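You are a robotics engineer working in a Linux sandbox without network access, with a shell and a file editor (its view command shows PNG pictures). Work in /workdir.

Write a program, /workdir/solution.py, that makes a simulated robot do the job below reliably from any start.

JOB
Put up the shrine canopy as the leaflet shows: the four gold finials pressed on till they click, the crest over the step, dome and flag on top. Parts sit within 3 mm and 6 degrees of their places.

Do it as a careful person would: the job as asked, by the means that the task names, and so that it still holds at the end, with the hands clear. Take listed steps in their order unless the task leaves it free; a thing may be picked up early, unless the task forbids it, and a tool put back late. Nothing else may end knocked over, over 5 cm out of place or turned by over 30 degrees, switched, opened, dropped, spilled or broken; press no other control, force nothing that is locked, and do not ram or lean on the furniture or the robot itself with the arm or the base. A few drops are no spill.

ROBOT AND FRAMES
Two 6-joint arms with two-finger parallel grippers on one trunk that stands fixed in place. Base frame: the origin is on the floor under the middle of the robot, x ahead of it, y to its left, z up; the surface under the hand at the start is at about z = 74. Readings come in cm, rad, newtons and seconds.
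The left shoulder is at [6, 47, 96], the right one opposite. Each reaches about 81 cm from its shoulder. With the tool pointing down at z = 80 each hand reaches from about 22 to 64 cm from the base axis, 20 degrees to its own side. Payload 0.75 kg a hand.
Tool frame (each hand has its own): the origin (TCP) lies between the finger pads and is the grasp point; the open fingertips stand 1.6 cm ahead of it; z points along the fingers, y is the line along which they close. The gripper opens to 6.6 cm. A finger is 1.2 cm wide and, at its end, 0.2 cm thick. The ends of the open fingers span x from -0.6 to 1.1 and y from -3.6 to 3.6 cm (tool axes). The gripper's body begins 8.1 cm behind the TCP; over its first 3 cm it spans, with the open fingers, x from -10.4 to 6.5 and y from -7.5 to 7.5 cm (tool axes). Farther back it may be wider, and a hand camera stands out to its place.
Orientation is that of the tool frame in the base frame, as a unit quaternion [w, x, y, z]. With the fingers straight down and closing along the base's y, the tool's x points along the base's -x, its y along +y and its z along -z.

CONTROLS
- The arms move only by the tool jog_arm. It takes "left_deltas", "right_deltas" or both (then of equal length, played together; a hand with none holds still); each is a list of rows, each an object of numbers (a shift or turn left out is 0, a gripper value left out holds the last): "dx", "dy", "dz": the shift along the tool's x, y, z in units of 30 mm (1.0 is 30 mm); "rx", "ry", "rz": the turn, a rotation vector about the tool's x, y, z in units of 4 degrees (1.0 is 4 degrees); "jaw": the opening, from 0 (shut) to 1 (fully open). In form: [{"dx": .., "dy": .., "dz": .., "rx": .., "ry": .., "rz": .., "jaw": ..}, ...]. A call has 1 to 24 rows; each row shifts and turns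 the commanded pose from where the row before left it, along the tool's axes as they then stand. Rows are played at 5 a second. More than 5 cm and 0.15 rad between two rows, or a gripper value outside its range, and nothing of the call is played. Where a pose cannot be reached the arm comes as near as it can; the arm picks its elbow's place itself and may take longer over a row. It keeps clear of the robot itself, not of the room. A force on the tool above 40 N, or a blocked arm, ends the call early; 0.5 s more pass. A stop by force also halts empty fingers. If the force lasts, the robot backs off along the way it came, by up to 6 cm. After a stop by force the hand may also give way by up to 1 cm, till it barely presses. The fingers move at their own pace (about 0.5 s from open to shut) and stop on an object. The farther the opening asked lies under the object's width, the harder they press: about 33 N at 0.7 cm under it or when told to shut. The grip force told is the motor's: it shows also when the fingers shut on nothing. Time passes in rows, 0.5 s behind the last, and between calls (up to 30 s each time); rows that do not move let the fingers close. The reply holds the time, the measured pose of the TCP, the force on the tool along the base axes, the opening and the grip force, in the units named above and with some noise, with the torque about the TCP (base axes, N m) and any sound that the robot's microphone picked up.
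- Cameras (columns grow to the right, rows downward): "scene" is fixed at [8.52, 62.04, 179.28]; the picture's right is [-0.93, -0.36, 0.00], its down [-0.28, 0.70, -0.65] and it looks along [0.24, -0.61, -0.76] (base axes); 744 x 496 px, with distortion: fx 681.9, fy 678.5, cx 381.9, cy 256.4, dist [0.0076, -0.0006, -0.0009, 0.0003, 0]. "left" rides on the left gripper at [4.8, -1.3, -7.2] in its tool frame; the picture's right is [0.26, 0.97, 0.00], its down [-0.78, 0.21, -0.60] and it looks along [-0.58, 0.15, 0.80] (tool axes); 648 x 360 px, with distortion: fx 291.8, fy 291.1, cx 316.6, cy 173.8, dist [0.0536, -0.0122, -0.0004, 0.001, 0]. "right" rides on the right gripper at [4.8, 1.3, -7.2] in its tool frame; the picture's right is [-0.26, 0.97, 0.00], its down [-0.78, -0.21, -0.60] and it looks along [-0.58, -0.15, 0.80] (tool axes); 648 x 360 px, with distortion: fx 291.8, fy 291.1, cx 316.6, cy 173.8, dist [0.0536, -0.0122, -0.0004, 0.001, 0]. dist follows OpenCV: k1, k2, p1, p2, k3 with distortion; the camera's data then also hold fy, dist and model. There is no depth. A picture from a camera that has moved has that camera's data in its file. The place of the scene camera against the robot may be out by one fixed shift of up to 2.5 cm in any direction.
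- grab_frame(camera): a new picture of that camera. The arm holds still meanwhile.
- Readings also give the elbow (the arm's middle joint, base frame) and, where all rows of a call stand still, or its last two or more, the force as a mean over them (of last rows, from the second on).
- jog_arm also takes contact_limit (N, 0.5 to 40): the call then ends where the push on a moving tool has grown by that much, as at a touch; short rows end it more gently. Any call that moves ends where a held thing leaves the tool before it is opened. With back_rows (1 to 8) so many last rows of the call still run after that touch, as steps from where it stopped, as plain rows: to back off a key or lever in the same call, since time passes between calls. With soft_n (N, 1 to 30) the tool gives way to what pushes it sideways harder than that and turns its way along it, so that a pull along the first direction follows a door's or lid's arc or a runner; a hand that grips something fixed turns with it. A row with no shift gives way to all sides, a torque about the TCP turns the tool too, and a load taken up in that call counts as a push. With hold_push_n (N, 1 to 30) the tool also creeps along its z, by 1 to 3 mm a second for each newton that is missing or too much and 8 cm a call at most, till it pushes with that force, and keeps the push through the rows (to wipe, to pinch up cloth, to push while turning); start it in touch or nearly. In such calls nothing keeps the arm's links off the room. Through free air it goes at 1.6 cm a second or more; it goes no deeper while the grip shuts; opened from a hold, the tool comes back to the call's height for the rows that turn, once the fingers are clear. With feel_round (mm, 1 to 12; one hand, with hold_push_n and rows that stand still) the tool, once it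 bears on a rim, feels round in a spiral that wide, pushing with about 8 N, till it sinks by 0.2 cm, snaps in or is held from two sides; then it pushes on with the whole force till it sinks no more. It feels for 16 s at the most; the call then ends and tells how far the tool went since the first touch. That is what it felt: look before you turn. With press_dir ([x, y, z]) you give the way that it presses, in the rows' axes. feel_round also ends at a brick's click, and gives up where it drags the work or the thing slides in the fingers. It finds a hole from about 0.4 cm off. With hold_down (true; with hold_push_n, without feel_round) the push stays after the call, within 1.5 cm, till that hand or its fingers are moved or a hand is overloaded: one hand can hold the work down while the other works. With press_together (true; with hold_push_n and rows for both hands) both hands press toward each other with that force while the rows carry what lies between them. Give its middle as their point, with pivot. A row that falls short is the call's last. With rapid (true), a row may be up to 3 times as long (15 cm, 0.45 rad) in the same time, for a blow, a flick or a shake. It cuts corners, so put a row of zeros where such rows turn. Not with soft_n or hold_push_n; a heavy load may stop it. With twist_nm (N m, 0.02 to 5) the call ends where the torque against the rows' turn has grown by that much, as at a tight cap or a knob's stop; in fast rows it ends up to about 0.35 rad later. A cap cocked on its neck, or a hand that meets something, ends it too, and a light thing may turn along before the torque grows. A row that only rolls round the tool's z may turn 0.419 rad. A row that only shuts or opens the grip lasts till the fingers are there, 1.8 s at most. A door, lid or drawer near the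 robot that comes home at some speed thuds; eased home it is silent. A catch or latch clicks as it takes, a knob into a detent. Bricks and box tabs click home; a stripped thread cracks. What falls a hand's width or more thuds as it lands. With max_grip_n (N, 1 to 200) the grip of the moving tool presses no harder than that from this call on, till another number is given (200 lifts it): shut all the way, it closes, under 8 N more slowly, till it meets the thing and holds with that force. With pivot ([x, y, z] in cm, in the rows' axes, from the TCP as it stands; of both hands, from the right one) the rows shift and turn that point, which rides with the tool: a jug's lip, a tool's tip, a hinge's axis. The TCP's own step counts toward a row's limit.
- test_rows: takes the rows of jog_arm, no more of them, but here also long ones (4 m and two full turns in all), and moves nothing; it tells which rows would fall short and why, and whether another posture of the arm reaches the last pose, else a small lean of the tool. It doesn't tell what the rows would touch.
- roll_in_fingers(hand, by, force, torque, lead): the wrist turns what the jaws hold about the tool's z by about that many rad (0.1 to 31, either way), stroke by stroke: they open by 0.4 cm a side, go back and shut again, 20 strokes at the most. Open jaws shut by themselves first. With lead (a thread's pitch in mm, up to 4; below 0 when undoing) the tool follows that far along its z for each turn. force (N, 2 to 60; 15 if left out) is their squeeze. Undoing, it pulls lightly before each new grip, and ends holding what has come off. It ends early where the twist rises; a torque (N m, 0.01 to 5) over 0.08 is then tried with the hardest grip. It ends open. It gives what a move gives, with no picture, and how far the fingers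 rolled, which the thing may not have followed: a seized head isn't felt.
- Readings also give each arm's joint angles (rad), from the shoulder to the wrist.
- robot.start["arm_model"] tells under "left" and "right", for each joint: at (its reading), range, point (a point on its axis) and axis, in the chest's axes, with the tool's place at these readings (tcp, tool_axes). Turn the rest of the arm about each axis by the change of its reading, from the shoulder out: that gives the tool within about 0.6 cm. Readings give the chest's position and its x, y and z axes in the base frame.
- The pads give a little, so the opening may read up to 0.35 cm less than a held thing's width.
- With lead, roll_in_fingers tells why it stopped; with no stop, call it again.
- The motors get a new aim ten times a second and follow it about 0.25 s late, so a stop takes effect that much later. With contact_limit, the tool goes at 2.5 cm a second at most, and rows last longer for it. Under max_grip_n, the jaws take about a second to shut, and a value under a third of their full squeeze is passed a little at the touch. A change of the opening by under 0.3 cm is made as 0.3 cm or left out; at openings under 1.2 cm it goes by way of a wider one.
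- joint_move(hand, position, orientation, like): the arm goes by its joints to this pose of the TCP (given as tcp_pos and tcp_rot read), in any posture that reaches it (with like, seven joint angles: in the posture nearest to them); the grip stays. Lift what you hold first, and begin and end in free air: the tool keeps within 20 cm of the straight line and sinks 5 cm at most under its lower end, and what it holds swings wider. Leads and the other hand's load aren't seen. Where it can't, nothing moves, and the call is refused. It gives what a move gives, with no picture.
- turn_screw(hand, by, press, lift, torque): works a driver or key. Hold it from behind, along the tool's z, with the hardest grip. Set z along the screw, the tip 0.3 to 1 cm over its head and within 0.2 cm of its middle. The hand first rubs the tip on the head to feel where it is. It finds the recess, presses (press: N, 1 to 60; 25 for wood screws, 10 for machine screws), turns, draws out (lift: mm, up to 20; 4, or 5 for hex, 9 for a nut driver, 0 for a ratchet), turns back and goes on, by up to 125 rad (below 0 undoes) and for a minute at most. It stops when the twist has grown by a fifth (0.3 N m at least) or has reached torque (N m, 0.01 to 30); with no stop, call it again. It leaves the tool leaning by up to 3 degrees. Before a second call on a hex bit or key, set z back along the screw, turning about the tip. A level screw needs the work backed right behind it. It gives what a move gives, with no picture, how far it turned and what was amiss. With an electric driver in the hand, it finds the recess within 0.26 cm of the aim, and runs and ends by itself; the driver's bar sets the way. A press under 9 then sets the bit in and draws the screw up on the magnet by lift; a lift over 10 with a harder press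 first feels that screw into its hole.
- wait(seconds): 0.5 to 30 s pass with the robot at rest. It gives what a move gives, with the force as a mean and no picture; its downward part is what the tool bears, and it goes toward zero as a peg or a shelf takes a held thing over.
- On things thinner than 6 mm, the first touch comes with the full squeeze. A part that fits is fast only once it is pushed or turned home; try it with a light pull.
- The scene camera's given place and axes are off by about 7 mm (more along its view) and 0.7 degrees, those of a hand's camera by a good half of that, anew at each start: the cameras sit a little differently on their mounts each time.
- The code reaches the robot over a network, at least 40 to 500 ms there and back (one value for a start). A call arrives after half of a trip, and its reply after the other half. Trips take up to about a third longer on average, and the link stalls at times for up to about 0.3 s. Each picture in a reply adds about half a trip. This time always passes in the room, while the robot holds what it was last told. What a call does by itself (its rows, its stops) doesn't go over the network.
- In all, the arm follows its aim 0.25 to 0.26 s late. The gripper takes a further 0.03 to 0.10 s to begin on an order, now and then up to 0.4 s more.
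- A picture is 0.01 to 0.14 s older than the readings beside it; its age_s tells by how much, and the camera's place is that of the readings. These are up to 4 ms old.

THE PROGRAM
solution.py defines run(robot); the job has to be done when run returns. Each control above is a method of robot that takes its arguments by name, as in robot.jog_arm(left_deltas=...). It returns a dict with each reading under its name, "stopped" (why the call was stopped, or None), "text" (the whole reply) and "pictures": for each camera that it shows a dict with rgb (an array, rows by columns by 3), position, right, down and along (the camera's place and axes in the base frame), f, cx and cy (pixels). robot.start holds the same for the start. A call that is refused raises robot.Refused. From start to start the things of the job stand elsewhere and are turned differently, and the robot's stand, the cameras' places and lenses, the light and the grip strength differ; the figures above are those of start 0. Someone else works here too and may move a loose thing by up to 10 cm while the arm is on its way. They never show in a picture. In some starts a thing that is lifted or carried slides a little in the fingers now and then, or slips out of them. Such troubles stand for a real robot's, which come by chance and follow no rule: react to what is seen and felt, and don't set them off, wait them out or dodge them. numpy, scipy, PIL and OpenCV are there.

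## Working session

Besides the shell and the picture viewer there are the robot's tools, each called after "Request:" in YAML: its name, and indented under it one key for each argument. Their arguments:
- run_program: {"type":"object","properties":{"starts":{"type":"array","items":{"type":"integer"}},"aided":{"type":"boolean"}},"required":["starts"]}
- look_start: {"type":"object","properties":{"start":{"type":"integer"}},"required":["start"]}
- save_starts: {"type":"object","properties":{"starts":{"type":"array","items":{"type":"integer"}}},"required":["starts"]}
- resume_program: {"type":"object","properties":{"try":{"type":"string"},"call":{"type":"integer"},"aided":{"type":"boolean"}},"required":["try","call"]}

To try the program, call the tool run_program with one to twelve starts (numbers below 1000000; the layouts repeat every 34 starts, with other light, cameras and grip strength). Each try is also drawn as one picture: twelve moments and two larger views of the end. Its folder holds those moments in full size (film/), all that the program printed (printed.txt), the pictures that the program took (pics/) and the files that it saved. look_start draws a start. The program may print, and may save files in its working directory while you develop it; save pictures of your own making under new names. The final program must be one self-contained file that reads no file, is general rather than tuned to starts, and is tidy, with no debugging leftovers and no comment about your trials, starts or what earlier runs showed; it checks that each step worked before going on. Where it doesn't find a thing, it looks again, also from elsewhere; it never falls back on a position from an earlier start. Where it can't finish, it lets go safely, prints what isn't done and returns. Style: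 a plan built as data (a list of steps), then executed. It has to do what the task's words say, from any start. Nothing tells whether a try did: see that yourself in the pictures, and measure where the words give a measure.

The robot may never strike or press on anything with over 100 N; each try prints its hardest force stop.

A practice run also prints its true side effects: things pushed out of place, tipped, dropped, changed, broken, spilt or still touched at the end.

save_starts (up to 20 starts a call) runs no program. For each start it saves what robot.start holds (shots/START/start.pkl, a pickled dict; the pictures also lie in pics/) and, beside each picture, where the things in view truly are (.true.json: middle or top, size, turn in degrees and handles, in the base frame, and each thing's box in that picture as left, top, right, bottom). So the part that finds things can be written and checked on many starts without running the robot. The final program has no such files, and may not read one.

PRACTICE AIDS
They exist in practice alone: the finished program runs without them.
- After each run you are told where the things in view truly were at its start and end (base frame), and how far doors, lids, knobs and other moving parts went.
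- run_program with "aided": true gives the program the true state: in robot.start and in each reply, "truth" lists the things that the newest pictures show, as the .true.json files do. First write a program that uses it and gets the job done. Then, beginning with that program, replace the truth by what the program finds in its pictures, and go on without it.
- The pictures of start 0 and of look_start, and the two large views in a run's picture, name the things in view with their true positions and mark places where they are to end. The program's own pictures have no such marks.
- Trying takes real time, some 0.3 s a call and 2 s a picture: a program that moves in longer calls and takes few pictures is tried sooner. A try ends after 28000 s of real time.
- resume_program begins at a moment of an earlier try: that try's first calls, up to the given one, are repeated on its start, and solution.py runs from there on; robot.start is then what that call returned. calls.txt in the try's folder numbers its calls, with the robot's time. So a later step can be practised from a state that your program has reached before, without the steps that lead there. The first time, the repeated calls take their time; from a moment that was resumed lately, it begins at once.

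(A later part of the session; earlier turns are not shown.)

```bash
cd /workdir && cat src/80_handling.py src/85_seating.py
```

```text
# ---------------------------------------------------------------- handling the parts

GRIPPED = np.array([0.15, 0.08, 0.15, 1.2 * DEG, 2.5 * DEG, 1.2 * DEG])
SLIPPED = np.array([0.1, 0.015, 0.1, 0.3 * DEG, 1.5 * DEG, 0.3 * DEG])
BUMPED = spread(0.06, 0.002, 0.01, 0.3)
EMPTY = 0.15


@dataclass
class Place:
    """A seat on a base, and the turns of a part under which it fits there."""
    base: Thing
    seat: np.ndarray
    turns: np.ndarray


class Handler(Scout):
    """Takes parts, passes them from hand to hand, and draws boards over the table."""

    def __init__(self, robot):
        super().__init__(robot)
        self.width = dict.fromkeys(HANDS, 0.0)

    def taking_costs(self, hand, part, pose, more=()):
        grasps = grasps_of(part.name)
        return access(hand, part.name, pose, grasps.tools, grasps.widths, self.obstacles([part]) + list(more))

    def routes(self, part, place):
        """For each hand and grasp, what it costs to get from there to a place, with two hand-overs at most."""
        grasps, goal = grasps_of(part.name), self.world.pose(place.base) @ place.seat
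        turns = place.turns if len(place.turns) > len(SYMMETRY[part.name]) else place.turns[:1]
        direct = {hand: grasps.costs + grasps.best_of_kind(
            np.min([self.taking_costs(hand, part, goal @ spin) for spin in turns], 0)) for hand in HANDS}
        return with_hand_over(part.name, with_hand_over(part.name, direct))

    def choose(self, parts, routes):
        """The least cost of taking one of some parts on a route, and the hand, part, leaning and grasp for it."""
        takes = []
        for part, hand in product(parts, HANDS):
            for lean, extra in leanings(part):
                costs = extra + self.taking_costs(hand, part, self.world.pose(part) @ lean) + routes[hand]
                takes.append((costs.min(), hand, part, lean, costs.argmin()))
        return min(takes, key=lambda take: take[0])

    def route_cost(self, part, pose, routes, shrine):
        """The least cost of taking a part from a pose on the table once the shrine stands."""
        return min((self.taking_costs(hand, part, pose, [(SHRINE, shrine)]) + routes[hand]).min() for hand in HANDS)

    def reach_for(self, hand, part, grasp, width):
        """Bring the open fingers round a part, guided by their own camera."""
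        world, planned = self.world, self.world.pose(part) @ grasp
        joints, cost = solve(hand, planned)
        joints, apart = solve(hand, planned @ shift(0, 0, -BACK_OFF), joints)
        if np.isinf(cost + apart):
            raise NoWay(f"the {part.name} is out of reach")
        self.jaws(hand, opening(width))
        self.travel(hand, joints)
        for back in (2.0, 0):
            self.look(hand)
            if norm((world.pose(part) @ grasp - planned)[:3, 3]) > 1.5:
                raise Trouble(f"the {part.name} has moved")
            if back:
                self.insist(part)
            self.glide(hand, world.pose(part) @ grasp @ shift(0, 0, -back))
            for _ in range(2):
                miss = (world.pose(part) @ grasp @ shift(0, 0, -back) - world.tool(hand))[:3, 3]
                if norm(miss - back / 2 * (miss @ planned[:3, 2]) * planned[:3, 2]) > 0.13:
                    self.nudge(hand, miss)

    def grip(self, hand, part, grasp, width):
        """Shut the fingers; they centre the part and turn it to lie flat between them."""
        world = self.world
        self.jaws(hand, 0)
        self.width[hand] = world.gap[hand]
        if not max(0.05, width - 0.55) < world.gap[hand] < width + 0.35:
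            self.jaws(hand, opening(width))
            raise Astray(part)
        off = to_twist(inv(world.tool(hand)) @ world.pose(part) @ grasp)
        return from_twist(off * (1, 0, 1, 0, 1, 0)) @ inv(grasp)

    def pick(self, hand, part, lean, index):
        world, grasps = self.world, grasps_of(part.name)
        grasp, width, base = grasps.tools[index], grasps.widths[index], part.parent
        self.park(OTHER[hand])
        self.reach_for(hand, part, lean @ grasp, width)
        world.put(part, self.grip(hand, part, lean @ grasp, width) @ lean, hand, GRIPPED)
        self.glide(hand, shift(0, 0, DEPTH[part.name] + 2) @ world.tool(hand), step=0.6)
        if base is not None:
            world.loosen(base.root, 2 * BUMPED)
        self.look(hand)

    def pull_nearer(self, part):
        """Pinch a loose part askew, where no proper grasp reaches it, and pull it towards the shoulder."""
        world, grasps, takes = self.world, grasps_of(part.name), []
        tools = part.pose @ grasps.tools
        tips, widths = shift(apply(tools, [(0, 0, 1.2)])[:, 0]), grasps.widths + 0.7
        for hand, swivel in product(HANDS, (-45, -30, -15, 15, 30, 45)):
            askew = tips @ turn(2, swivel * DEG) @ inv(tips) @ tools
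            costs = abs(swivel) / 10 + access(hand, part.name, np.eye(4), askew, widths, self.obstacles([]))
            takes.append((costs.min(), hand, askew[costs.argmin()], widths[costs.argmin()]))
        cost, hand, tool, width = min(takes, key=lambda take: take[0])
        log('   pull', hand, cost, tool[:3, 3], tool[:3, 2], width)
        if np.isinf(cost):
            raise NoWay(f"no hand can reach the {part.name}")
        self.park(OTHER[hand])
        self.reach_for(hand, part, inv(part.pose) @ tool, width)
        self.jaws(hand, 0)
        step = shift(*5 * unit((SHOULDER[hand] - tool[:3, 3])[:2]), 0)
        self.glide(hand, shift(0, 0, 0.4) @ step @ world.tool(hand))
        self.jaws(hand, opening(width))
        world.put(part, step @ part.pose, None, spread(1.0, 0.2, 5, 20))
        self.back_off(hand)
        self.find(part)

    def let_go(self, hand):
        self.jaws(hand, opening(self.width[hand] + 0.1))

    def back_off(self, hand):
        self.glide(hand, self.world.tool(hand) @ shift(0, 0, -BACK_OFF))

    def get_clear(self, hand):
        """Take a hand out of a tight spot: straight up with a part, backwards without."""
        part, gap = self.held(hand), self.world.gap[hand]
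        if not part and gap > EMPTY and self.reply[f"{hand}_finger_force"] > 4:
            self.jaws(hand, opening(gap))
        if self.room(hand).at(self.posture(hand)) < 1.0:
            with suppress(Trouble):
                if part:
                    self.glide(hand, shift(0, 0, DEPTH[part.name] + 2) @ self.world.tool(hand), step=0.6)
                else:
                    self.back_off(hand)

    def set_down(self, hand, routes, way):
        """Lay a held part where it is off the plinth's way and, given routes, can be taken on one."""
        world, part = self.world, self.held(hand)
        rests = np.concatenate([turn(2, RNG.uniform(0, 7, 1500)) @ poses[0] for poses, _ in resting_poses(part.name)])
        left, right = (world.named(name).pose[1, 3] for name in BOARDS[:2])
        spots = RNG.uniform((-17, right - 25, 0), (12, left + 25, 0), (len(rests), 3)) + (world.trays_x(), 0, TABLE + 0.2)
        obstacles, poses = self.obstacles(world.family(part)), shift(spots) @ rests
        taken = Scene(obstacles + [(SHRINE, pose) for pose in way], hulls=True)
        poses = poses[taken.room(carried(shape_balls(part.shape), poses)) > 2.5]
        tools = poses @ inv(part.pose)
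        costs = access(hand, part.name, np.eye(4), tools, np.full(len(tools), self.width[hand] + 0.1), obstacles)
        log('   spots', len(poses), np.isfinite(costs).sum(), np.sort(costs)[:40:8])
        spots = np.nonzero(costs < costs.min(initial=np.inf) + 4)[0][:30]
        costs = [costs[k] + (self.route_cost(part, poses[k], routes, way[-1]) if routes else 0) for k in spots]
        log('   spot costs', np.sort(costs)[::4])
        if not np.isfinite(costs).any():
            raise NoWay(f"there is no spot to lay the {part.name} on")
        tool = tools[spots[np.argmin(costs)]]
        self.park(OTHER[hand])
        self.travel(hand, solve(hand, shift(0, 0, 3) @ tool, solve(hand, tool)[0])[0])
        self.look(hand)
        self.glide(hand, tool)
        self.let_go(hand)
        world.put(part, world.pose(part), None, spread(0.7, 0.3, 8, 8))
        self.back_off(hand)
        self.find(part)

    def meeting(self, giver, part, grasp):
        """A posture of the giving arm in which the other can come for the part in a grasp."""
        taker, count, front = OTHER[giver], 4000, self.world.trays_x() - 12
        poses = shift(RNG.uniform((front, -20, 88), (front + 16, 20, 112), (count, 3)))
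        poses[:, :3, :3] = Rotation.random(count, RNG).as_matrix()
        cost, postures = 0.06 * (poses[:, 2, 3] - 88), {}
        for hand, tool in ((giver, inv(part.pose)), (taker, grasp)):
            joints, awkward = solve(hand, poses @ tool)
            back, apart = solve(hand, poses @ tool @ shift(0, 0, -BACK_OFF), joints)
            cost += awkward + np.where((apart < 0.8) & (back[:, 4] * joints[:, 4] > 0.05), 0, np.inf)
            postures[hand] = np.stack([joints, back], 1)
        cost += 0.1 * np.abs(postures[giver][:, 0] - self.posture(giver)).sum(1)
        rooms = {giver: Room(giver, self.obstacles([part]), self.width[giver], [(part.shape, part.pose)]),
                 taker: Room(taker, self.obstacles([part]), FULL_GAP)}
        for k in np.argsort(cost)[:min(60, np.isfinite(cost).sum())]:
            arm = Room(taker, [(ARM, links(giver, postures[giver][k, 0])[3])], FULL_GAP)
            if all(rooms[h].at(postures[h][k], 4).min() > 3 for h in HANDS) and arm.at(postures[taker][k]).min() > 2:
                return postures[giver][k, 0]
        return None

    def hand_over(self, giver, part, routes, limit):
        """Pass a part to the other hand if a route from there costs less than a limit; tell whether it did."""
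        world, grasps, taker = self.world, grasps_of(part.name), OTHER[giver]
        costs = HAND_OVER + routes[taker] + clash(part.name, inv(part.pose), self.width[giver] + 0.1)
        for index in np.argsort(costs)[:min(12, (costs < limit).sum())]:
            grasp, width = grasps.tools[index], grasps.widths[index]
            posture = self.meeting(giver, part, grasp)
            if posture is not None:
                break
        else:
            return False
        self.park(taker)
        self.travel(giver, posture)
        world.loosen(part, SLIPPED)
        self.look(giver)
        self.watch(taker, part, taker, grasp[:3, 3])
        self.look(taker)
        self.reach_for(taker, part, grasp, width)
        world.put(part, self.grip(taker, part, grasp, width), taker, GRIPPED)
        self.let_go(giver)
        self.back_off(giver)
        self.look(giver, taker)
        return True

    def handle_for(self, board, goal, handles):
        """The handle, hand and grasp to draw a board with, and how far towards a pose they take it."""
        world = self.world
        for share in (1, 0.6, 0.3):
            end, takes = between(board.pose, goal, share), []
            for handle, hand in product(handles, HANDS):
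                grasps, there = grasps_of(handle.name), end @ inv(board.pose) @ world.pose(handle)
                costs = self.taking_costs(hand, handle, world.pose(handle)) + access(
                    hand, handle.name, there, grasps.tools, grasps.widths, self.obstacles(world.family(board)))
                takes.append((costs.min(), handle, hand, costs.argmin(), end))
            cost, *best = min(takes, key=lambda take: take[0])
            if cost < 9:
                return best
        raise NoWay(f"the {board.name} cannot be drawn")

    def draw(self, board, goal, handles):
        """Draw a board over the table towards a pose, holding it by itself or by a part on it."""
        world = self.world
        handle, hand, index, end = self.handle_for(board, goal, handles)
        grasp, width = grasps_of(handle.name).tools[index], grasps_of(handle.name).widths[index]
        self.park(OTHER[hand])
        tools = np.array([between(board.pose, end, share) for share in (0, 0.5, 1)]) @ inv(board.pose) @ world.pose(handle) @ grasp
        self.watch(OTHER[hand], board, None, work=[tools, tools @ shift(0, 0, -BACK_OFF - 3)])
        self.reach_for(hand, handle, grasp, width)
        self.grip(hand, handle, grasp, width)
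        hold, height = inv(board.pose) @ world.tool(hand), world.tool(hand)[2, 3]
        try:
            for _ in range(int(apart_by(board.pose, end) / 2.5) + 2):
                left = apart_by(board.pose, end)
                if left < 0.8:
                    break
                pose = between(board.pose, end, min(1 + 0.4 / left, 3.5 / left))
                tool = pose @ hold
                tool[2, 3] = height + 0.1
                self.glide(hand, tool, step=0.6)
                board.pose = pose
                world.loosen(board, spread(0.4, 0.05, 0.5, 3))
                self.look(hand, OTHER[hand])
                log('   drawn', to_twist(inv(pose) @ board.pose) * (1, 1, 1, 57, 57, 57), to_twist(inv(board.pose @ hold) @ world.tool(hand)) * (1, 1, 1, 57, 57, 57), world.gap[hand], seen(self, board))
                self.insist(board)
                if world.gap[hand] < self.width[hand] - 0.5:
                    raise Trouble(f"the {board.name} slipped from the fingers")
            self.relax(hand)
            self.jaws(hand, opening(width))
        finally:
            level = shift(*board.pose[:2, 3], TABLE) @ turn(2, heading(board.pose[:, 0]))
            world.put(board, level, None, spread(0.3, 0.03, 0.1, 1.5))
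        self.back_off(hand)
        self.look(hand, OTHER[hand])


# ---------------------------------------------------------------- seating a part

# Half the length of a plate's tab, and the tilt at which its first corner goes in.
TABS = {"screen": (5.0, 5 * DEG), "railing": (3.2, 7 * DEG), "crest": (2.0, 9 * DEG)}


class Seating:
    """Brings a held part's tip into its hole, under both cameras, and lowers it."""

    def __init__(self, rig, hand, part, base, seat):
        self.rig, self.world, self.hand, self.part, self.base, self.seat = rig, rig.world, hand, part, base, seat
        self.depth, self.snaps_before = DEPTH[part.name], rig.snaps
        toward_hand = 1 if inv(part.pose)[0, 3] > 0 else -1
        for side in (toward_hand, -toward_hand):
            half, self.tilt = side * np.array(TABS.get(part.name, (0, 0)))
            self.tip, self.mouth, self.outward = np.array([half, 0, -self.depth]), seat @ shift(half, 0, 0), np.sign(half)
            self.feet = [(x, y, -self.depth) for x, y in (CORNERS if part.name == "roof" else ((half, 0), (-half, 0)))]
            joints, _ = solve(hand, self.tool_for((0, 0, -self.depth), 0))
            self.above, apart = solve(hand, self.tool_for((0, 0, 2.0), self.tilt), joints)
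            if apart < 1.5:
                return
        raise NoWay(f"the place of the {part.name} is out of reach")

    def tool_for(self, place, tilt):
        """The tool's pose with the tip at a place against the mouth of the hole."""
        tip = self.world.pose(self.base) @ self.mouth @ shift(place) @ turn(1, tilt)
        return tip @ shift(-self.tip) @ inv(self.part.pose)

    def now(self, points):
        return apply(inv(self.world.pose(self.base) @ self.mouth) @ self.world.pose(self.part), points)

    def tip_now(self):
        return self.now([self.tip])[0]

    def still_to_go(self):
        return self.now(self.feet)[:, 2].max() + self.depth

    def glide(self, place, tilt, step=1.0):
        self.rig.glide(self.hand, self.tool_for(place, tilt), step, apply(self.part.pose, [self.tip])[0])

    def nudge(self, step, pause=1):
        self.rig.nudge(self.hand, (self.world.pose(self.base) @ self.seat)[:3, :3] @ step, pause)

    def measure(self, touched=True):
        if touched:
            self.world.loosen(self.part, SLIPPED)
            self.world.loosen(self.base.root, BUMPED)
        self.rig.look(self.hand, OTHER[self.hand])
        log('   tip', self.tip_now(), 'rot', np.degrees(to_twist(inv(self.world.pose(self.base) @ self.seat) @ self.world.pose(self.part))[3:]), self.rig.reply[self.hand + '_contact_force'], seen(self.rig, self.part), seen(self.rig, self.base))
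        self.rig.insist(self.base, self.part)
        return self.tip_now()

    def approach(self):
        rig, hand = self.rig, self.hand
        rig.park(OTHER[hand])
        rig.travel(hand, self.above)
        self.world.loosen(self.part, SLIPPED)
        rig.look(hand)
        seated = self.tool_for((0, 0, -self.depth), 0)
        rig.watch(OTHER[hand], self.part, self.base, self.tip, work=[seated, seated @ shift(0, 0, -BACK_OFF)])
        self.measure(False)
        if np.isinf(rig.seating_turn(hand, self.part, Place(self.base, self.seat, np.eye(4)[None]))[1]):
            raise Trouble(f"the {self.part.name} has shifted in the fingers")

    def enter(self):
        """Lower the tip over the hole, steering as it goes; tell whether it went in."""
        over, across = np.array([-0.35 * self.outward, 0, 0]), (0.3 if self.outward else 1, 1, 0)
        inside = -0.12 if self.part.name == "finial" else -0.3
        self.glide(over + (0, 0, 1.1), self.tilt)
        self.measure(False)
        for height in (0.65, 0.45, 0.35):
            miss = over - self.tip_now()
            if norm(miss * across) > 0.06 or miss[2] < -0.9:
                self.nudge(np.minimum(miss + (0, 0, height), (9, 9, 0)))
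        for attempt in range(3):
            self.nudge(over - self.tip_now() - (0, 0, 0.5))
            tip = self.measure()
            if tip[2] < inside:
                return True
            if norm((tip - over) * across) > 0.16 and tip[2] < 0.15 or attempt and tip[2] < 0.15:
                return False
        return False

    def level(self):
        """Slide a tab's corner to the end of its slot, then lower the other corner."""
        for _ in range(3):
            tip = self.tip_now()
            if tip[0] * self.outward > -0.05:
                break
            self.nudge((0.1 * self.outward - tip[0], 0, 0))
            self.measure()
        self.glide((0.12 * self.outward, 0, max(-0.6, self.tip_now()[2])), 0, 0.25)
        self.measure()

    def lower(self):
        self.glide((0, 0, -self.depth - 0.05), 0, 0.4)
        for _ in range(4):
            tip = self.measure()
            if tip[2] + self.depth < 0.12:
                break
            self.nudge(-tip - (0, 0, self.depth + 0.2))
        if self.still_to_go() > 0.6:
            raise Trouble(f"the {self.part.name} sticks")

    def snapped(self):
        return self.rig.snaps > self.snaps_before

    def push(self):
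        """Push straight down, harder step by step, until a snap is heard or the force is high."""
        rig = self.rig
        with suppress(Trouble):
            for _ in range(20):
                force = rig.reply[f"{self.hand}_contact_force"]
                log('      press', tail(rig.reply), self.tip_now(), force, true_finial(rig, self.part))
                if self.snapped() or force[2] > 28 or norm(force) > 35 or self.still_to_go() < -0.5:
                    break
                self.nudge(self.tip_now() * (-1, -1, 0) - (0, 0, 0.45), pause=4)
        rig.relax(self.hand)

    def press(self):
        """Press a finial home. If it gives no snap, grip its knob and press again on its shoulder."""
        self.push()
        if not self.snapped():
            self.rig.let_go(self.hand)
            self.part.pose = self.part.pose @ shift(0, 0, -1.9)
            self.glide((0, 0, 0.2 - self.depth), 0)
            self.rig.jaws(self.hand, 0)
            self.push()

    def run(self):
        self.approach()
        for _ in range(6):
            if self.enter():
                if self.outward:
                    self.level()
                return self.press() if self.part.name == "finial" else self.lower()
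            self.rig.glide(self.hand, shift(0, 0, 2.2) @ self.world.tool(self.hand))
        raise Trouble(f"the {self.part.name} does not go in")
```

```bash
cd /workdir && cat src/90_job.py src/95_plan.py src/45_finding.py
```

```text
# ---------------------------------------------------------------- the job

class Builder(Handler):
    """The steps of the job. A step that is done already does nothing, so the plan can be begun anew."""

    drawn, tray_home = False, None

    def recover(self, trouble):
        """Get the hands clear, and bring the model back in line with the table."""
        world = self.world
        for hand in HANDS:
            if self.held(hand) and world.gap[hand] < EMPTY:
                world.lose(self.held(hand))
        for hand in sorted(HANDS, key=lambda hand: bool(self.held(hand))):
            self.get_clear(hand)
        doubted = self.vouched = trouble.thing if isinstance(trouble, Astray) else None
        if doubted and doubted.parent in HANDS:
            if not self.confirm(doubted):
                self.lay_aside(doubted.parent)
        elif doubted and not doubted.lost:
            for thing in dict.fromkeys((doubted.root, doubted)):
                self.find(thing)
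        for thing in world.things:
            if self.surveyed and thing.lost and thing.parent is None:
                self.find(thing)

    def lay_aside(self, hand, routes=None):
        self.set_down(hand, routes, [self.world.named("plinth").pose] if self.drawn else self.plinth_way())

    def free_hands(self):
        for hand in filter(self.held, HANDS):
            self.lay_aside(hand)

    def seating_turn(self, hand, part, place):
        """The turn of the held part under which this hand can seat it best, and the cost."""
        costs = access(hand, part.name, self.world.pose(place.base) @ place.seat, place.turns @ inv(part.pose),
                       np.full(len(place.turns), self.width[hand] + 0.1), self.obstacles([part]))
        return place.turns[costs.argmin()], costs.min()

    def take(self, parts, routes):
        """Pick up one of some like parts for a route or, if none allows that, in any way."""
        self.free_hands()
        for _ in range(3):
            cost, hand, part, *grasp = self.choose(parts, routes)
            if np.isinf(cost) and part.name not in TABS:
                cost, hand, part, *grasp = self.choose(parts, dict.fromkeys(HANDS, grasps_of(part.name).costs))
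            if np.isfinite(cost):
                log(part.name, hand, grasp[1], 'cost %.1f' % cost, np.degrees(lean_of(grasps_of(part.name).tools[grasp[1]] @ DOWN)).round(), grasps_of(part.name).tools[grasp[1]][:3, 3])
                return self.pick(hand, part, *grasp)
            if part.parent is None:
                self.pull_nearer(part)
        raise NoWay(f"no hand can take the {part.name}")

    def fetch(self, parts, place):
        """Get one of some like parts into a hand that can seat it; returns it and its turn."""
        routes = self.routes(parts[0], place)
        for _ in range(8):
            part = next((part for part in parts if part.parent in HANDS), None)
            if part is None:
                strays = [part for part in parts if part.parent is place.base] or [part for part in parts if not part.parent]
                self.take(strays or parts, routes)
                continue
            spin, cost = self.seating_turn(part.parent, part, place)
            if cost < 12 or not self.hand_over(part.parent, part, routes, cost):
                if np.isfinite(cost):
                    return part, spin
                self.lay_aside(part.parent, routes)
        raise NoWay(f"found no grasp in which the {parts[0].name} can be seated")

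    def sits(self, part, seat):
        off = inv(seat) @ part.pose
        return norm(off[:3, 3]) < 0.28 and (lean_of(off) if part.name in TURNED else norm(to_twist(off)[3:])) < 5 * DEG

    def bring(self, parts, place):
        """Seat one of some like parts at a place, and see that it sits there."""
        part, spin = self.fetch(parts, place)
        hand, seat = part.parent, place.seat @ spin
        seating = Seating(self, hand, part, place.base, seat)
        seating.run()
        seat = place.seat if part.name in TURNED else seat
        self.world.put(part, seat, place.base, spread(0.1, 0.3, 2, 4 if part.name == "flag" else 1))
        self.let_go(hand)
        self.back_off(hand)
        self.look(hand, OTHER[hand])
        log('   seated', to_twist(inv(seat) @ part.pose) * (1, 1, 1, 57, 57, 57), seen(self, part), true_finial(self, part))
        if seating.snapped():
            self.world.put(part, seat, place.base, SEATED)
        elif not self.shows(part) or not self.sits(part, seat):
            self.find(part)
        if part.parent is not place.base or not self.sits(part, seat):
            raise Trouble(f"the {part.name} does not sit in its place")
        self.vouched = None
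        return part

    def fit(self, name, base, seat):
        parts = [thing for thing in self.world.things if thing.name == name]
        if not any(part.seat is seat for part in parts):
            place = Place(self.world.named(base), seat, SYMMETRY[name])
            self.bring([part for part in parts if part.seat is None], place).seat = seat

    def plinth_way(self):
        """Poses of the plinth from where it is to where both arms reach it well, clear of the trays."""
        world, plinth = self.world, self.world.named("plinth")
        trays = Scene(world.placed(world.named(name) for name in BOARDS[:2]))
        goals = shift(max(33.0, world.trays_x() - 11), np.arange(-45, 20), TABLE) @ turn(2, -90 * DEG)
        ways = np.array([[between(plinth.pose, goal, share) for share in np.linspace(0, 1, 8)] for goal in goals])
        room = trays.room(carried(shape_balls(plinth.shape), ways))
        tight = np.maximum(0, np.minimum(0.5, room[:, 0]) - room.min(1)) + np.maximum(0, 1.5 - room[:, -1])
        return ways[(np.abs(goals[:, 1, 3]) + 20 * tight).argmin()]

    def clear_way(self, name, height):
        """Move the dome or the flag if it is in the plinth's way or, after that, would end up behind the shrine."""
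        world, thing = self.world, self.world.named(name)
        if any(other.seat is not None for other in world.things):
            return
        way = self.plinth_way()
        routes = self.routes(thing, Place(None, way[-1] @ shift(0, 0, height), SYMMETRY[name]))
        if thing.parent not in HANDS:
            swept = Scene([(SHAPES["plinth"], pose) for pose in way])
            if (self.route_cost(thing, world.pose(thing), routes, way[-1]) < 14 if self.drawn
                    else thing.parent or swept.room(carried(shape_balls(thing.shape), thing.pose)) > 2.5):
                return
        hole = Place(world.named("roof tray"), shift(*DOME_HOLE, TRAY_TOP), SYMMETRY[name])
        if name == "dome" and thing.parent is None and self.choose([thing], self.routes(thing, hole))[0] < 14:
            self.bring([thing], hole)
            return
        if thing.parent not in HANDS:
            self.take([thing], dict.fromkeys(HANDS, grasps_of(name).costs))
        self.lay_aside(thing.parent, routes)

    def draw_plinth(self):
        plinth = self.world.named("plinth")
        goal = self.plinth_way()[-1]
        for _ in range(5):
            if apart_by(plinth.pose, goal) < (4.5 if self.drawn else 1.8):
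                self.drawn = True
                return
            self.free_hands()
            self.draw(plinth, goal, [t for t in self.world.family(plinth) if t.name in ("plinth", "railing", "screen")])
        raise Trouble("the plinth does not come nearer")

    def draw_tray(self, goal):
        tray = self.world.named("parts tray")
        self.free_hands()
        self.draw(tray, goal, [thing for thing in self.world.family(tray) if thing.name == "railing"])

    def reach_screen(self, base, seat):
        """Draw the parts tray towards the left arm until that can take the screen."""
        world, tray, screen = self.world, self.world.named("parts tray"), self.world.named("screen")
        while screen.parent is tray and self.choose([screen], self.routes(screen, Place(world.named(base), seat, SYMMETRY["screen"])))[0] > 12:
            self.tray_home = tray.pose if self.tray_home is None else self.tray_home
            if apart_by(tray.pose, self.tray_home) > 11:
                return
            self.draw_tray(shift(*3.4 * unit(SHOULDER["left"][:2] - world.pose(screen)[:2, 3]), 0) @ tray.pose)

    def return_tray(self):
        tray = self.world.named("parts tray")
        for _ in range(4):
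            if self.tray_home is None or norm((tray.pose - self.tray_home)[:2, 3]) < 3.8:
                self.tray_home = None
                return
            self.draw_tray(between(self.tray_home, tray.pose, 2.5 / apart_by(tray.pose, self.tray_home)))
        raise Trouble("the tray does not go back")

    def inspect(self):
        """Look the shrine over from both sides, and take the hands clear of it."""
        world = self.world
        for hand in HANDS:
            self.park(OTHER[hand])
            self.watch(hand, world.named("flag"), hand, stay=np.inf)
            self.look(hand)
            self.insist(*map(world.named, ("roof", "crest", "dome", "flag")))
        for part in map(world.named, ("crest", "flag")):
            log('   final', part.name, to_twist(inv(part.seat) @ part.pose) * (1, 1, 1, 57, 57, 57))
            if not self.sits(part, part.seat):
                part.seat = None
                raise Trouble(f"the {part.name} has shifted")
        for hand in HANDS:
            self.park(hand)

    def give_up(self):
        for hand in HANDS:
            with suppress(Trouble):
                self.get_clear(hand)
                if self.held(hand):
                    self.lay_aside(hand)
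                self.park(hand)


def on_plinth(x, y, yaw=0):
    return "plinth", shift(x, y, PLINTH_TOP) @ turn(2, yaw * DEG)


ROOF_SEAT = PLINTH_TOP + PILLAR_TOP
CLEAR_WAY = [
    ("get the flag out of the way", Builder.clear_way, ("flag", ROOF_SEAT + HUB_TOP + DOME_TOP)),
    ("get the dome out of the way", Builder.clear_way, ("dome", ROOF_SEAT + HUB_TOP)),
]
PLAN = [
    ("find the parts", Builder.survey, ()),
    *CLEAR_WAY,
    ("draw the plinth within reach", Builder.draw_plinth, ()),
    *CLEAR_WAY,
    ("bring the screen within reach", Builder.reach_screen, on_plinth(0, 5.9)),
    ("back screen", Builder.fit, ("screen", *on_plinth(0, 5.9))),
    ("put the tray back", Builder.return_tray, ()),
    ("left railing", Builder.fit, ("railing", *on_plinth(-7.4, 0, 90))),
    ("right railing", Builder.fit, ("railing", *on_plinth(7.4, 0, 90))),
    ("back right pillar", Builder.fit, ("pillar", *on_plinth(7.4, 5.9))),
    ("back left pillar", Builder.fit, ("pillar", *on_plinth(-7.4, 5.9))),
    ("front right pillar", Builder.fit, ("pillar", *on_plinth(7.4, -5.9))),
    ("front left pillar", Builder.fit, ("pillar", *on_plinth(-7.4, -5.9))),
    ("roof", Builder.fit, ("roof", "plinth", shift(0, 0, ROOF_SEAT))),
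    ("back right finial", Builder.fit, ("finial", "roof", shift(7.4, 5.9, ROOF_TOP))),
    ("front right finial", Builder.fit, ("finial", "roof", shift(7.4, -5.9, ROOF_TOP))),
    ("back left finial", Builder.fit, ("finial", "roof", shift(-7.4, 5.9, ROOF_TOP))),
    ("front left finial", Builder.fit, ("finial", "roof", shift(-7.4, -5.9, ROOF_TOP))),
    ("crest", Builder.fit, ("crest", "roof", shift(0, -6.8, ROOF_TOP))),
    ("dome", Builder.fit, ("dome", "roof", shift(0, 0, HUB_TOP))),
    ("flag", Builder.fit, ("flag", "dome", shift(0, 0, DOME_TOP))),
    ("look the shrine over", Builder.inspect, ()),
]
ATTEMPTS = 6


def run(robot):
    builder, failures, trouble, at = Builder(robot), Counter(), None, 0
    while failures[at] < ATTEMPTS:
        try:
            if trouble:
                builder.recover(trouble)
            for at, (_, action, arguments) in enumerate(PLAN):
                log_step(builder, at)
                action(builder, *arguments)
            print("The shrine canopy is up.")
            return
        except Trouble as new:
            print(f"{PLAN[at][0]}: {new}")
            log_trouble(builder)
            failures[at] += 1
            trouble = new
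    builder.give_up()
    print("Not done:", ", ".join(title for title, _, _ in PLAN[at:]))
# ---------------------------------------------------------------- finding things

# The colour by which a thing is first spotted, and the tilts (degrees) at which it can rest.
KEY_COLOUR = {"parts tray": WOOD, "roof tray": WOOD, "plinth": RED, "roof": RED, "screen": BLUE, "railing": WHITE,
              "crest": YELLOW, "pillar": GREEN, "finial": YELLOW, "dome": YELLOW, "flag": ORANGE}
TILTS = {"screen": (90, -90), "railing": (90, 0), "crest": (90, -90, 0), "pillar": (90, 0), "finial": (90, 0),
         "dome": (0, 123), "flag": (96, -96, 0)}


def resting_poses(name):
    """Ways to rest on a surface, with the key colour over the origin; and the height of that colour."""
    shape = SHAPES[name]
    for tilt in TILTS.get(name, (0,)):
        pose = turn(0, tilt * DEG)
        middle = apply(pose, shape.balls[shape.colours == KEY_COLOUR[name], :3])
        middle = middle[middle[:, 2] > middle[:, 2].mean() - 0.5].mean(0)
        lowest = apply(pose, shape.corners)[:, 2].min()
        step = 360 if name in TURNED and tilt == 0 else 20
        yield turn(2, np.arange(0, 360, step) * DEG) @ shift(-middle[0], -middle[1], -lowest) @ pose, middle[2] - lowest


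def seeds(world, view, thing, height):
    """Places on the table or a board with much of the thing's key colour that nothing else explains."""
    key, camera = KEY_COLOUR[thing.name], world.camera(view.hand)
    fit = np.maximum(view.colours[..., key], view.colours[..., YELLOW] * (key == ORANGE))
    cells = np.argwhere(fit > 0.5)
    cells = cells[RNG.permutation(len(cells))[:6000]]
    rays = view.lens.rays(2.0 * cells[:, ::-1] + 0.5)
    things = [t for t in world.things if not t.lost]
    depth, colour, owner = Scene(world.in_camera(view.hand, things)).cast(rays)
    rays = rays @ camera[:3, :3].T
    on_board = np.isin(owner, [k for k, t in enumerate(things) if t.name in BOARDS + ("roof",)])
    unexplained = (view.colours[cells[:, 0], cells[:, 1], colour] < 0.5) | (colour == WOOD) & (fit[tuple(cells.T)] > 0.9) & (key != WOOD)
    free = (owner < 0) | on_board & unexplained
    floor = np.where(on_board, camera[2, 3] + np.where(on_board, depth, 0) * rays[:, 2], TABLE)
    depth = (floor + height - camera[2, 3]) / np.minimum(rays[:, 2], -1e-3)
    points = np.c_[camera[:2, 3] + depth[:, None] * rays[:, :2], floor]
    low, high = (15, 80) if world.blind() else world.trays_x() + np.array([-25, 25])
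    points = points[free & (depth < 75) & (points[:, 0] > low) & (points[:, 0] < high) & (np.abs(points[:, 1]) < 90)][:700]
    apart = norm(points[:, None] - points, axis=2) / (0.8 * thing.shape.radius)
    left = np.ones(len(points), bool)
    for _ in range(4):
        if left.sum() < 5:
            return
        near = left & (apart[(np.exp(-apart ** 2) @ left * left).argmax()] < 1)
        left &= ~near
        yield np.r_[points[near, :2].mean(0), np.median(points[near, 2])]


def worth_of(matched, expected):
    return matched - 1.2 * (expected - matched)


def locate(world, view, thing, to_beat=12):
    """Try to find a lost thing, with all that stands on it, in a picture that is already fitted."""
    family, back = world.family(thing), inv(world.camera(view.hand))
    members = [(t.shape, inv(thing.pose) @ world.pose(t)) for t in family]
    others = world.in_camera(view.hand, world.things)
    board, guesses = thing.name in BOARDS, []
    sigma = spread(0.25 * thing.shape.radius, 0.02 if board else 0.4, 0.05 if board else 5, 8)
    for poses, height in resting_poses(thing.name):
        for seed in seeds(world, view, thing, height):
            here = []
            for pose in shift(seed) @ poses:
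                placed = [(shape, back @ pose @ own) for shape, own in members]
                edges = visible_edges(view.lens, placed + others, len(placed))
                if len(edges.owners) >= 20:
                    pixels, normals, moves = edges.drawn(view.lens, placed)
                    about = adjoint(inv(pose) @ shift(seed + (0, 0, height))) * sigma
                    moves = moves @ np.array([adjoint(inv(own)) @ about for _, own in members])[edges.owners]
                    some = slice(None, None, 1 + len(pixels) // 120)
                    draw, score = view.search(pixels[some], normals[some], edges.sides[some], moves[some], 120)
                    here.append((score * len(pixels) ** 0.5, pose @ from_twist(about @ draw)))
            guesses += sorted(here, key=lambda guess: -guess[0])[:4 if board else 2]
    before, best, most = world.snapshot(), None, max(to_beat, 50 * board)
    for _, pose in sorted(guesses, key=lambda guess: -guess[0])[:4 if board else 20]:
        world.put(thing, pose, None, sigma + spread(1.0 * board, 0, 0, 0))
        seen = world.fit(view, world.snapshot(), [t for t in world.things if t not in family])
        worth = worth_of(*world.tally(seen, thing))
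        if worth > most:
            best, most = world.snapshot(), worth
        world.restore(before)
    if best:
        world.restore(best)
    return most if best else 0
```

```bash
cd /workdir && cat src/40_world.py dev/spy.py
```

```text
# ---------------------------------------------------------------- the model of the table

def spread(xy, z, lean, yaw):
    """Standard deviations of a pose; the two angles are in degrees."""
    return np.array([xy, xy, z, lean * DEG, lean * DEG, yaw * DEG])


JOINT_SPREAD = np.array([1.0, 1.0, 1.2, 2.0, 2.5, 2.5]) * DEG
MOUNT_SPREAD = spread(0.35, 0.35, 0.35, 0.35)
WOBBLE_SPREAD = spread(0.07, 0.07, 0.12, 0.12)
MODEL_SPREAD = spread(0.012, 0.015, 0.1, 0.1)
SEATED = spread(0.04, 0.03, 0.5, 0.6)
PUSHED = spread(1.5, 0.01, 0.01, 6)
SLID = np.array([0.5, 0.05, 0.6, 2 * DEG, 9 * DEG, 2 * DEG])
NOWHERE = shift(0, 0, -1000)


@dataclass(eq=False)
class Thing:
    """A body in the model. Its pose is relative to its parent: a thing, a hand or None.

    A part that is known to sit in its place in the shrine has that place as its seat.
    """
    name: str
    pose: np.ndarray
    parent: object
    index: int
    seat: np.ndarray = None
    last_seen: np.ndarray = None

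    @property
    def shape(self):
        return SHAPES[self.name]

    @property
    def state(self):
        return slice(self.index, self.index + 6)

    @property
    def root(self):
        return self.parent.root if isinstance(self.parent, Thing) else self

    @property
    def lost(self):
        return self.root.pose[2, 3] < -500


class World:
    """Kalman filter over the arms' errors and the poses of all things.

    An arm's errors are its joint offsets, its camera's mount, and a small wobble of the
    tool that holds only near the posture in which it was measured.
    """

    def __init__(self, start):
        self.joints, self.gap = {}, {}
        self.read(start)
        self.lens = {h: Lens(start["pictures"][h], forward(h, self.joints[h])) for h in HANDS}
        self.errors = {h: np.zeros((3, 6)) for h in HANDS}
        self.measured_at = dict(self.joints)
        self.cov = np.diag(np.tile(np.r_[JOINT_SPREAD, MOUNT_SPREAD, WOBBLE_SPREAD], 2) ** 2)
        self.things = []
        for name, parts in KIT.items():
            holder = self.add(name, NOWHERE, None)
            for part, x, y in parts:
                self.add(part, shift(x, y, TRAY_TOP), holder)

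    def read(self, reply):
        """Take over a reply's readings; the tool's pose is read finer than the joints."""
        for hand in HANDS:
            joints = np.delete(reply[f"{hand}_joint angles"], 2)
            tool = shift(reply[f"{hand}_tcp_pos"])
            tool[:3, :3] = Rotation.from_quat(np.roll(reply[f"{hand}_tcp_rot"], -1)).as_matrix()
            self.joints[hand] = self.refine(hand, joints, tool)
            self.gap[hand] = reply[f"{hand}_finger_gap"]

    @staticmethod
    def refine(hand, joints, tool):
        weight = 1 / spread(0.012, 0.012, 0.04, 0.04)
        matrix = np.vstack([jacobian(hand, joints) * weight[:, None], np.eye(6) / 0.0006])
        miss = to_twist(inv(forward(hand, joints)) @ tool) * weight
        return joints + np.linalg.lstsq(matrix, np.r_[miss, np.zeros(6)], rcond=None)[0]

    # -- poses

    def wobble_kept(self, hand):
        return np.exp(-norm(self.joints[hand] - self.measured_at[hand]) / 0.5)

    def tool(self, hand):
        offsets, _, wobble = self.errors[hand]
        return forward(hand, self.joints[hand] + offsets) @ from_twist(wobble * self.wobble_kept(hand))

    def mount(self, hand):
        return self.lens[hand].mount @ from_twist(self.errors[hand][1])

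    def camera(self, hand):
        return self.tool(hand) @ self.mount(hand)

    def pose(self, frame):
        if isinstance(frame, Thing):
            return self.pose(frame.parent) @ frame.pose
        return np.eye(4) if frame is None else self.tool(frame)

    def motion(self, frame):
        """Twist of a thing or tool, in the base frame, for each number of the state."""
        if isinstance(frame, Thing):
            matrix = self.motion(frame.parent)
            matrix[:, frame.state] = adjoint(self.pose(frame))
            return matrix
        matrix = np.zeros((6, len(self.cov)))
        if frame is not None:
            at, outer = 18 * HANDS.index(frame), adjoint(self.tool(frame))
            matrix[:, at:at + 6] = outer @ jacobian(frame, self.joints[frame] + self.errors[frame][0])
            matrix[:, at + 12:at + 18] = outer
        return matrix

    def doubt(self, thing, other, point=(0, 0, 0)):
        """Standard deviations, in the thing's axes, of one of its points against another frame."""
        matrix = adjoint(inv(self.pose(thing) @ shift(point))) @ (self.motion(thing) - self.motion(other))
        return np.sqrt(np.diag(matrix @ self.cov @ matrix.T))

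    def named(self, name):
        return next(thing for thing in self.things if thing.name == name)

    def trays_x(self):
        return np.mean([self.named(name).pose[0, 3] for name in BOARDS[:2]])

    def blind(self):
        return any(self.named(name).lost for name in BOARDS)

    def family(self, frame):
        """A thing, or what a hand holds, with all that stands on it."""
        members = [frame] if isinstance(frame, Thing) else []
        return members + [m for thing in self.things if thing.parent == frame for m in self.family(thing)]

    def robot_shapes(self, hand):
        return arm_shapes(links(hand, self.joints[hand] + self.errors[hand][0]) + [self.tool(hand)], self.gap[hand])

    def placed(self, things):
        return [(thing.shape, self.pose(thing)) for thing in things if not thing.lost]

    # -- changes

    def add(self, name, pose, parent):
        thing = Thing(name, pose, parent, len(self.cov))
        self.cov = np.pad(self.cov, (0, 6))
        self.things.append(thing)
        self.put(thing, pose, parent, SEATED)
        return thing

    def lose(self, thing):
        thing.last_seen = self.pose(thing)[:2, 3]
        self.put(thing, NOWHERE, None, SEATED)

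    def put(self, thing, pose, parent, sigma):
        """Give the thing a new pose, and forget the old one."""
        thing.pose, thing.parent, thing.seat = pose, parent, None
        self.cov[thing.state] = self.cov[:, thing.state] = 0
        self.loosen(thing, sigma)

    def loosen(self, thing, sigma):
        """The thing may have moved by so much in its parent's axes; in a hand, about the TCP."""
        matrix = adjoint(inv(thing.pose) @ shift(thing.pose[:3, 3] * (thing.parent not in HANDS)))
        self.cov[thing.state, thing.state] += matrix @ np.diag(sigma ** 2) @ matrix.T

    def settle_wobble(self):
        for k, hand in enumerate(HANDS):
            kept, part = self.wobble_kept(hand), slice(18 * k + 12, 18 * k + 18)
            self.errors[hand][2] *= kept
            self.cov[part] *= kept
            self.cov[:, part] *= kept
            self.cov[part, part] += np.diag((1.01 - kept ** 2) * WOBBLE_SPREAD ** 2)
            self.measured_at[hand] = self.joints[hand]

    def snapshot(self):
        return {h: e.copy() for h, e in self.errors.items()}, {t: t.pose for t in self.things}, self.cov.copy()

    def restore(self, snapshot, change=None):
        errors, poses, cov = snapshot
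        self.cov = cov.copy()
        change = np.zeros(len(cov)) if change is None else change
        for k, hand in enumerate(HANDS):
            self.errors[hand] = errors[hand] + change[18 * k:18 * k + 18].reshape(3, 6)
        for thing, pose in poses.items():
            thing.pose = pose @ from_twist(change[thing.state])

    # -- measuring

    def in_camera(self, hand, things):
        """The things, and after them the robot, as shapes in the camera's frame."""
        back = inv(self.camera(hand))
        placed = self.placed(things) + self.robot_shapes(hand)[:2] + self.robot_shapes(OTHER[hand])
        return [(shape, back @ pose) for shape, pose in placed]

    def in_sight(self, hand):
        """The things that a camera may see, and how each moves against it with the state."""
        camera, at = self.camera(hand), 18 * HANDS.index(hand)
        middles = [apply(inv(camera) @ self.pose(t), [t.shape.middle])[0] for t in self.things]
        things = [t for t, m in zip(self.things, middles)
                  if not t.lost and (m[2] * np.array([1.2, 0.7]) + 1.6 * t.shape.radius > np.abs(m[:2])).all()]
        eye = self.motion(hand)
        eye[:, at + 6:at + 12] = adjoint(camera)
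        return things, [adjoint(inv(self.pose(t))) @ (self.motion(t) - eye) for t in things]

    def update(self, view):
        """Fit the model to a fresh picture. What has moved on the table or in a hand is sought nearby."""
        self.settle_wobble()
        prior = self.snapshot()
        seen = self.fit_most(view)
        for thing in self.things:
            matched, expected = self.tally(seen, thing)
            if not isinstance(thing.parent, Thing) and expected >= 12 and matched < 0.65 * expected:
                fitted = self.snapshot()
                self.restore(prior)
                self.loosen(thing, SLID if thing.parent else PUSHED)
                loose, again = self.snapshot(), self.fit_most(view)
                better, of = self.tally(again, thing)
                if better > max(matched + 0.2 * expected, 0.6 * of, 14):
                    prior, seen = loose, again
                else:
                    self.restore(fitted)
        return seen

    def tally(self, seen, thing):
        return np.sum([seen.get(member, (0, 0)) for member in self.family(thing)], 0)

    def fit_most(self, view):
        """Fit, leaving out what doesn't match; returns (edge points matched, expected) for each thing."""
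        prior, left_out = self.snapshot(), {}
        for _ in range(3):
            self.restore(prior)
            seen = self.fit(view, prior, left_out)
            wrong = {t: n for t, n in seen.items() if n[1] >= 8 and n[0] < 0.3 * n[1]}
            if not wrong:
                break
            left_out.update(wrong)
        return {**seen, **left_out}

    def align(self, view, things, maps, left_out):
        """A first change of the state, by colours alone, where edges may be far from their places."""
        placed = self.in_camera(view.hand, things)
        edges = visible_edges(view.lens, placed, len(things))
        pixels, normals, moves = edges.drawn(view.lens, placed)
        values, vectors = np.linalg.eigh(self.cov)
        root = vectors * np.sqrt(np.abs(values))
        moves = moves @ (np.array(maps) @ root)[edges.owners]
        counted = np.array([thing not in left_out for thing in things])[edges.owners]
        unsure = np.nonzero(counted & (norm(moves, axis=(1, 2)) > 3))[0]
        if len(unsure) < 10:
            return np.zeros(len(root))
        some = unsure[::1 + len(unsure) // 250]
        return root @ view.search(pixels[some], normals[some], edges.sides[some], moves[some], 700)[0]

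    def fit(self, view, prior, left_out):
        """Iterated Kalman update from the edges in a picture."""
        lens, cov = view.lens, prior[2]
        things, maps = self.in_sight(view.hand)
        if not things:
            return {}
        change, seen, drawn, limit = self.align(view, things, maps, left_out), {}, None, 9.0
        self.restore(prior, change)
        while True:
            placed = self.in_camera(view.hand, things)
            where = lens.project(apply(np.array([pose for _, pose in placed]), [(0, 0, 0), (0, 0, 5), (4, 0, 0)]))
            if drawn is None or np.abs(where - drawn)[:len(things)].max() > 2.5:
                edges, drawn = visible_edges(lens, placed, len(things)), where
            if not len(edges.owners):
                return seen
            pixels, normals, moves = edges.drawn(lens, placed)
            rows = np.einsum("ni,nij->nj", normals, moves)
            doubts = np.array([m @ cov @ m.T for m in maps])[edges.owners]
            reach = np.minimum(2 + 2.5 * np.sqrt(np.abs(np.einsum("ni,nij,nj->n", rows, doubts, rows))), limit)
            offsets = view.find_edges(pixels, normals, edges.sides, reach)
            found, offsets = np.isfinite(offsets), np.nan_to_num(offsets)
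            groups = [(k, np.nonzero(edges.owners == k)[0]) for k, t in enumerate(things) if t not in left_out]
            misses, before = offsets.copy(), change
            for scale in (2.0, 4.0, 5.0):
                weights = found / (np.maximum(0.5, reach / scale) ** 2 + misses ** 2)
                info, pull = np.zeros_like(cov), np.zeros(len(cov))
                for k, mine in groups:
                    own = rows[mine].T * weights[mine] @ rows[mine]
                    soften = maps[k].T @ inv(np.eye(6) + own * MODEL_SPREAD ** 2)
                    info += soften @ own @ maps[k]
                    pull += soften @ (rows[mine].T @ (weights * offsets)[mine] + own @ maps[k] @ before)
                after = np.linalg.solve(np.eye(len(cov)) + cov @ info, cov)
                change = after @ pull
                steps = np.array([m @ (change - before) for m in maps])
                misses = offsets - (rows * steps[edges.owners]).sum(1)
            self.restore(prior, change)
            self.cov = (after + after.T) / 2
            seen = {things[k]: (int((found & (np.abs(misses) < 1.2))[mine].sum()), len(mine)) for k, mine in groups}
            if limit <= 2.5:
                return seen
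            limit = max(2.5, 0.62 * reach.max())

    def foresee(self, hand, joints, thing, other, point):
        """The doubt that would be left after a picture from another posture."""
        kept, now, measured_at = self.snapshot(), self.joints[hand], dict(self.measured_at)
        self.joints[hand] = joints - self.errors[hand][0]
        self.settle_wobble()
        things, maps = self.in_sight(hand)
        if thing in things:
            placed, info = self.in_camera(hand, things), np.zeros_like(self.cov)
            edges = visible_edges(self.lens[hand], placed, len(things))
            rows = np.einsum("ni,nij->nj", *edges.drawn(self.lens[hand], placed)[1:])
            for k, matrix in enumerate(maps):
                own = rows[edges.owners == k].T @ rows[edges.owners == k]
                info += matrix.T @ inv(np.eye(6) + own * MODEL_SPREAD ** 2) @ own @ matrix
            self.cov = np.linalg.solve(np.eye(len(info)) + self.cov @ info, self.cov)
        doubt = self.doubt(thing, other, point)
        self.joints[hand], self.measured_at = now, measured_at
        self.restore(kept)
        return doubt




# ---- development harness (never part of the final program)
import pickle, time, os, traceback, sys
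np.set_printoptions(precision=2, suppress=True, linewidth=200)
LOGF=[None]; SPY=[None]; STEPS=set()
def log(*a):
    if LOGF[0]: print('%4d'%(len(SPY[0].log)-1),*a,file=LOGF[0],flush=True)
class Spy:
    def __init__(s, robot):
        s.r = robot; s.start = robot.start; s.Refused = robot.Refused; s.log = [('start', {}, robot.start)]; s.last = robot.start; s.snaps=[]; s.truth=robot.start.get('truth')
    def __getattr__(s, name):
        def call(**k):
            try: rep = getattr(s.r, name)(**k)
            except s.Refused as e:
                s.log.append((name, k, {'refused': str(e)})); log('REFUSED', name, e); raise
            slim = dict(rep); slim['pictures'] = {c: {a: b for a, b in p.items() if a != 'rgb'} for c, p in rep.get('pictures', {}).items()}
            s.log.append((name, k, slim)); s.truth=rep.get('truth')
            if 'clock' in rep:
                s.last = rep
                if tail(rep): log('TEXT', name, tail(rep)[:260])
            return rep
        return call
def tail(rep): return ' | '.join(l for l in rep['text'].split('\n') if not l.startswith(('left_', 'right_', 'chest', 'clock')) and 'joints allow' not in l and not l.startswith('stops so far') and ' mean' not in l[:40])
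def seen(R,t): return ' '.join('%d/%d'%tuple(R.world.tally(s,t)) for s in R.sights)
def true_finial(R,part):
    p=R.world.pose(part)[:3,3]; T=SPY[0] and SPY[0].truth
    return [(t['centre'],t['tilt']) for t in T or [] if part.name in t['name'] and norm(np.array(t['centre'][:2])-p[:2])<3]
def log_step(R,at):
    if at not in STEPS and SPY[0]:
        STEPS.add(at); W=R.world
        log('==',PLAN[at][0],'t',SPY[0].last.get('clock'),'cpu %.0f'%time.process_time())
        if at==1: log([(n,W.named(n).pose[:3,3],round(np.degrees(heading(W.named(n).pose[:,0])))) for n in KIT])
        if LOGF[0]: dump(R,'state_%d.pkl'%at)
def log_trouble(R):
    tb=traceback.extract_tb(sys.exc_info()[2]); log('!! TROUBLE',sys.exc_info()[1],'|',' '.join(f.name for f in tb[1:]))
    if LOGF[0]: dump(R,'trouble_%d.pkl'%(len(SPY[0].log)-1))
def dump(R,path):
    W=R.world; ix=lambda p:W.things.index(p) if isinstance(p,Thing) else p
    pickle.dump(dict(joints=W.joints,gap=W.gap,errors=W.errors,measured_at=W.measured_at,cov=W.cov.astype(np.float32),things=[(t.pose,ix(t.parent),t.seat) for t in W.things],
        rig={k:v for k,v in R.__dict__.items() if k in('aim','backdrop','visited','width','drawn','surveyed','tray_home')}),open(path,'wb'))
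def undump(R,path):
    d=pickle.load(open(path,'rb')); W=R.world
    for k in('joints','gap','errors','measured_at'): setattr(W,k,d[k])
    W.cov=d['cov'].astype(float)
    seats=[a[2] for _,_,a in PLAN if len(a)==3]
    for t,(p,par,seat) in zip(W.things,d['things']): t.pose,t.parent,t.seat=p,W.things[par] if isinstance(par,int) else par,None if seat is None else min(seats,key=lambda s:norm(s-seat))
    R.__dict__.update(d['rig'])
_update=World.update
def _recorded(W,view):
    out=_update(W,view); r=SPY[0]
    if r: r.snaps.append(dict(call=len(r.log)-1,hand=view.hand,joints=dict(W.joints),gap=dict(W.gap),errors={h:e.copy() for h,e in W.errors.items()},measured_at=dict(W.measured_at),things=[(t.name,W.pose(t),out.get(t,(0,0))) for t in W.things]))
    return out
World.update=_recorded
_run=run
def run(robot):
    r=SPY[0]=Spy(robot); LOGF[0]=open('log.txt','w')
    try: _run(r)
    except Exception: traceback.print_exc(); log(traceback.format_exc())
    finally:
        log('END t',r.last.get('clock'),'cpu %.0f'%time.process_time()); pickle.dump(r.log,open('log.pkl','wb')); pickle.dump(r.snaps,open('snaps.pkl','wb'))
```

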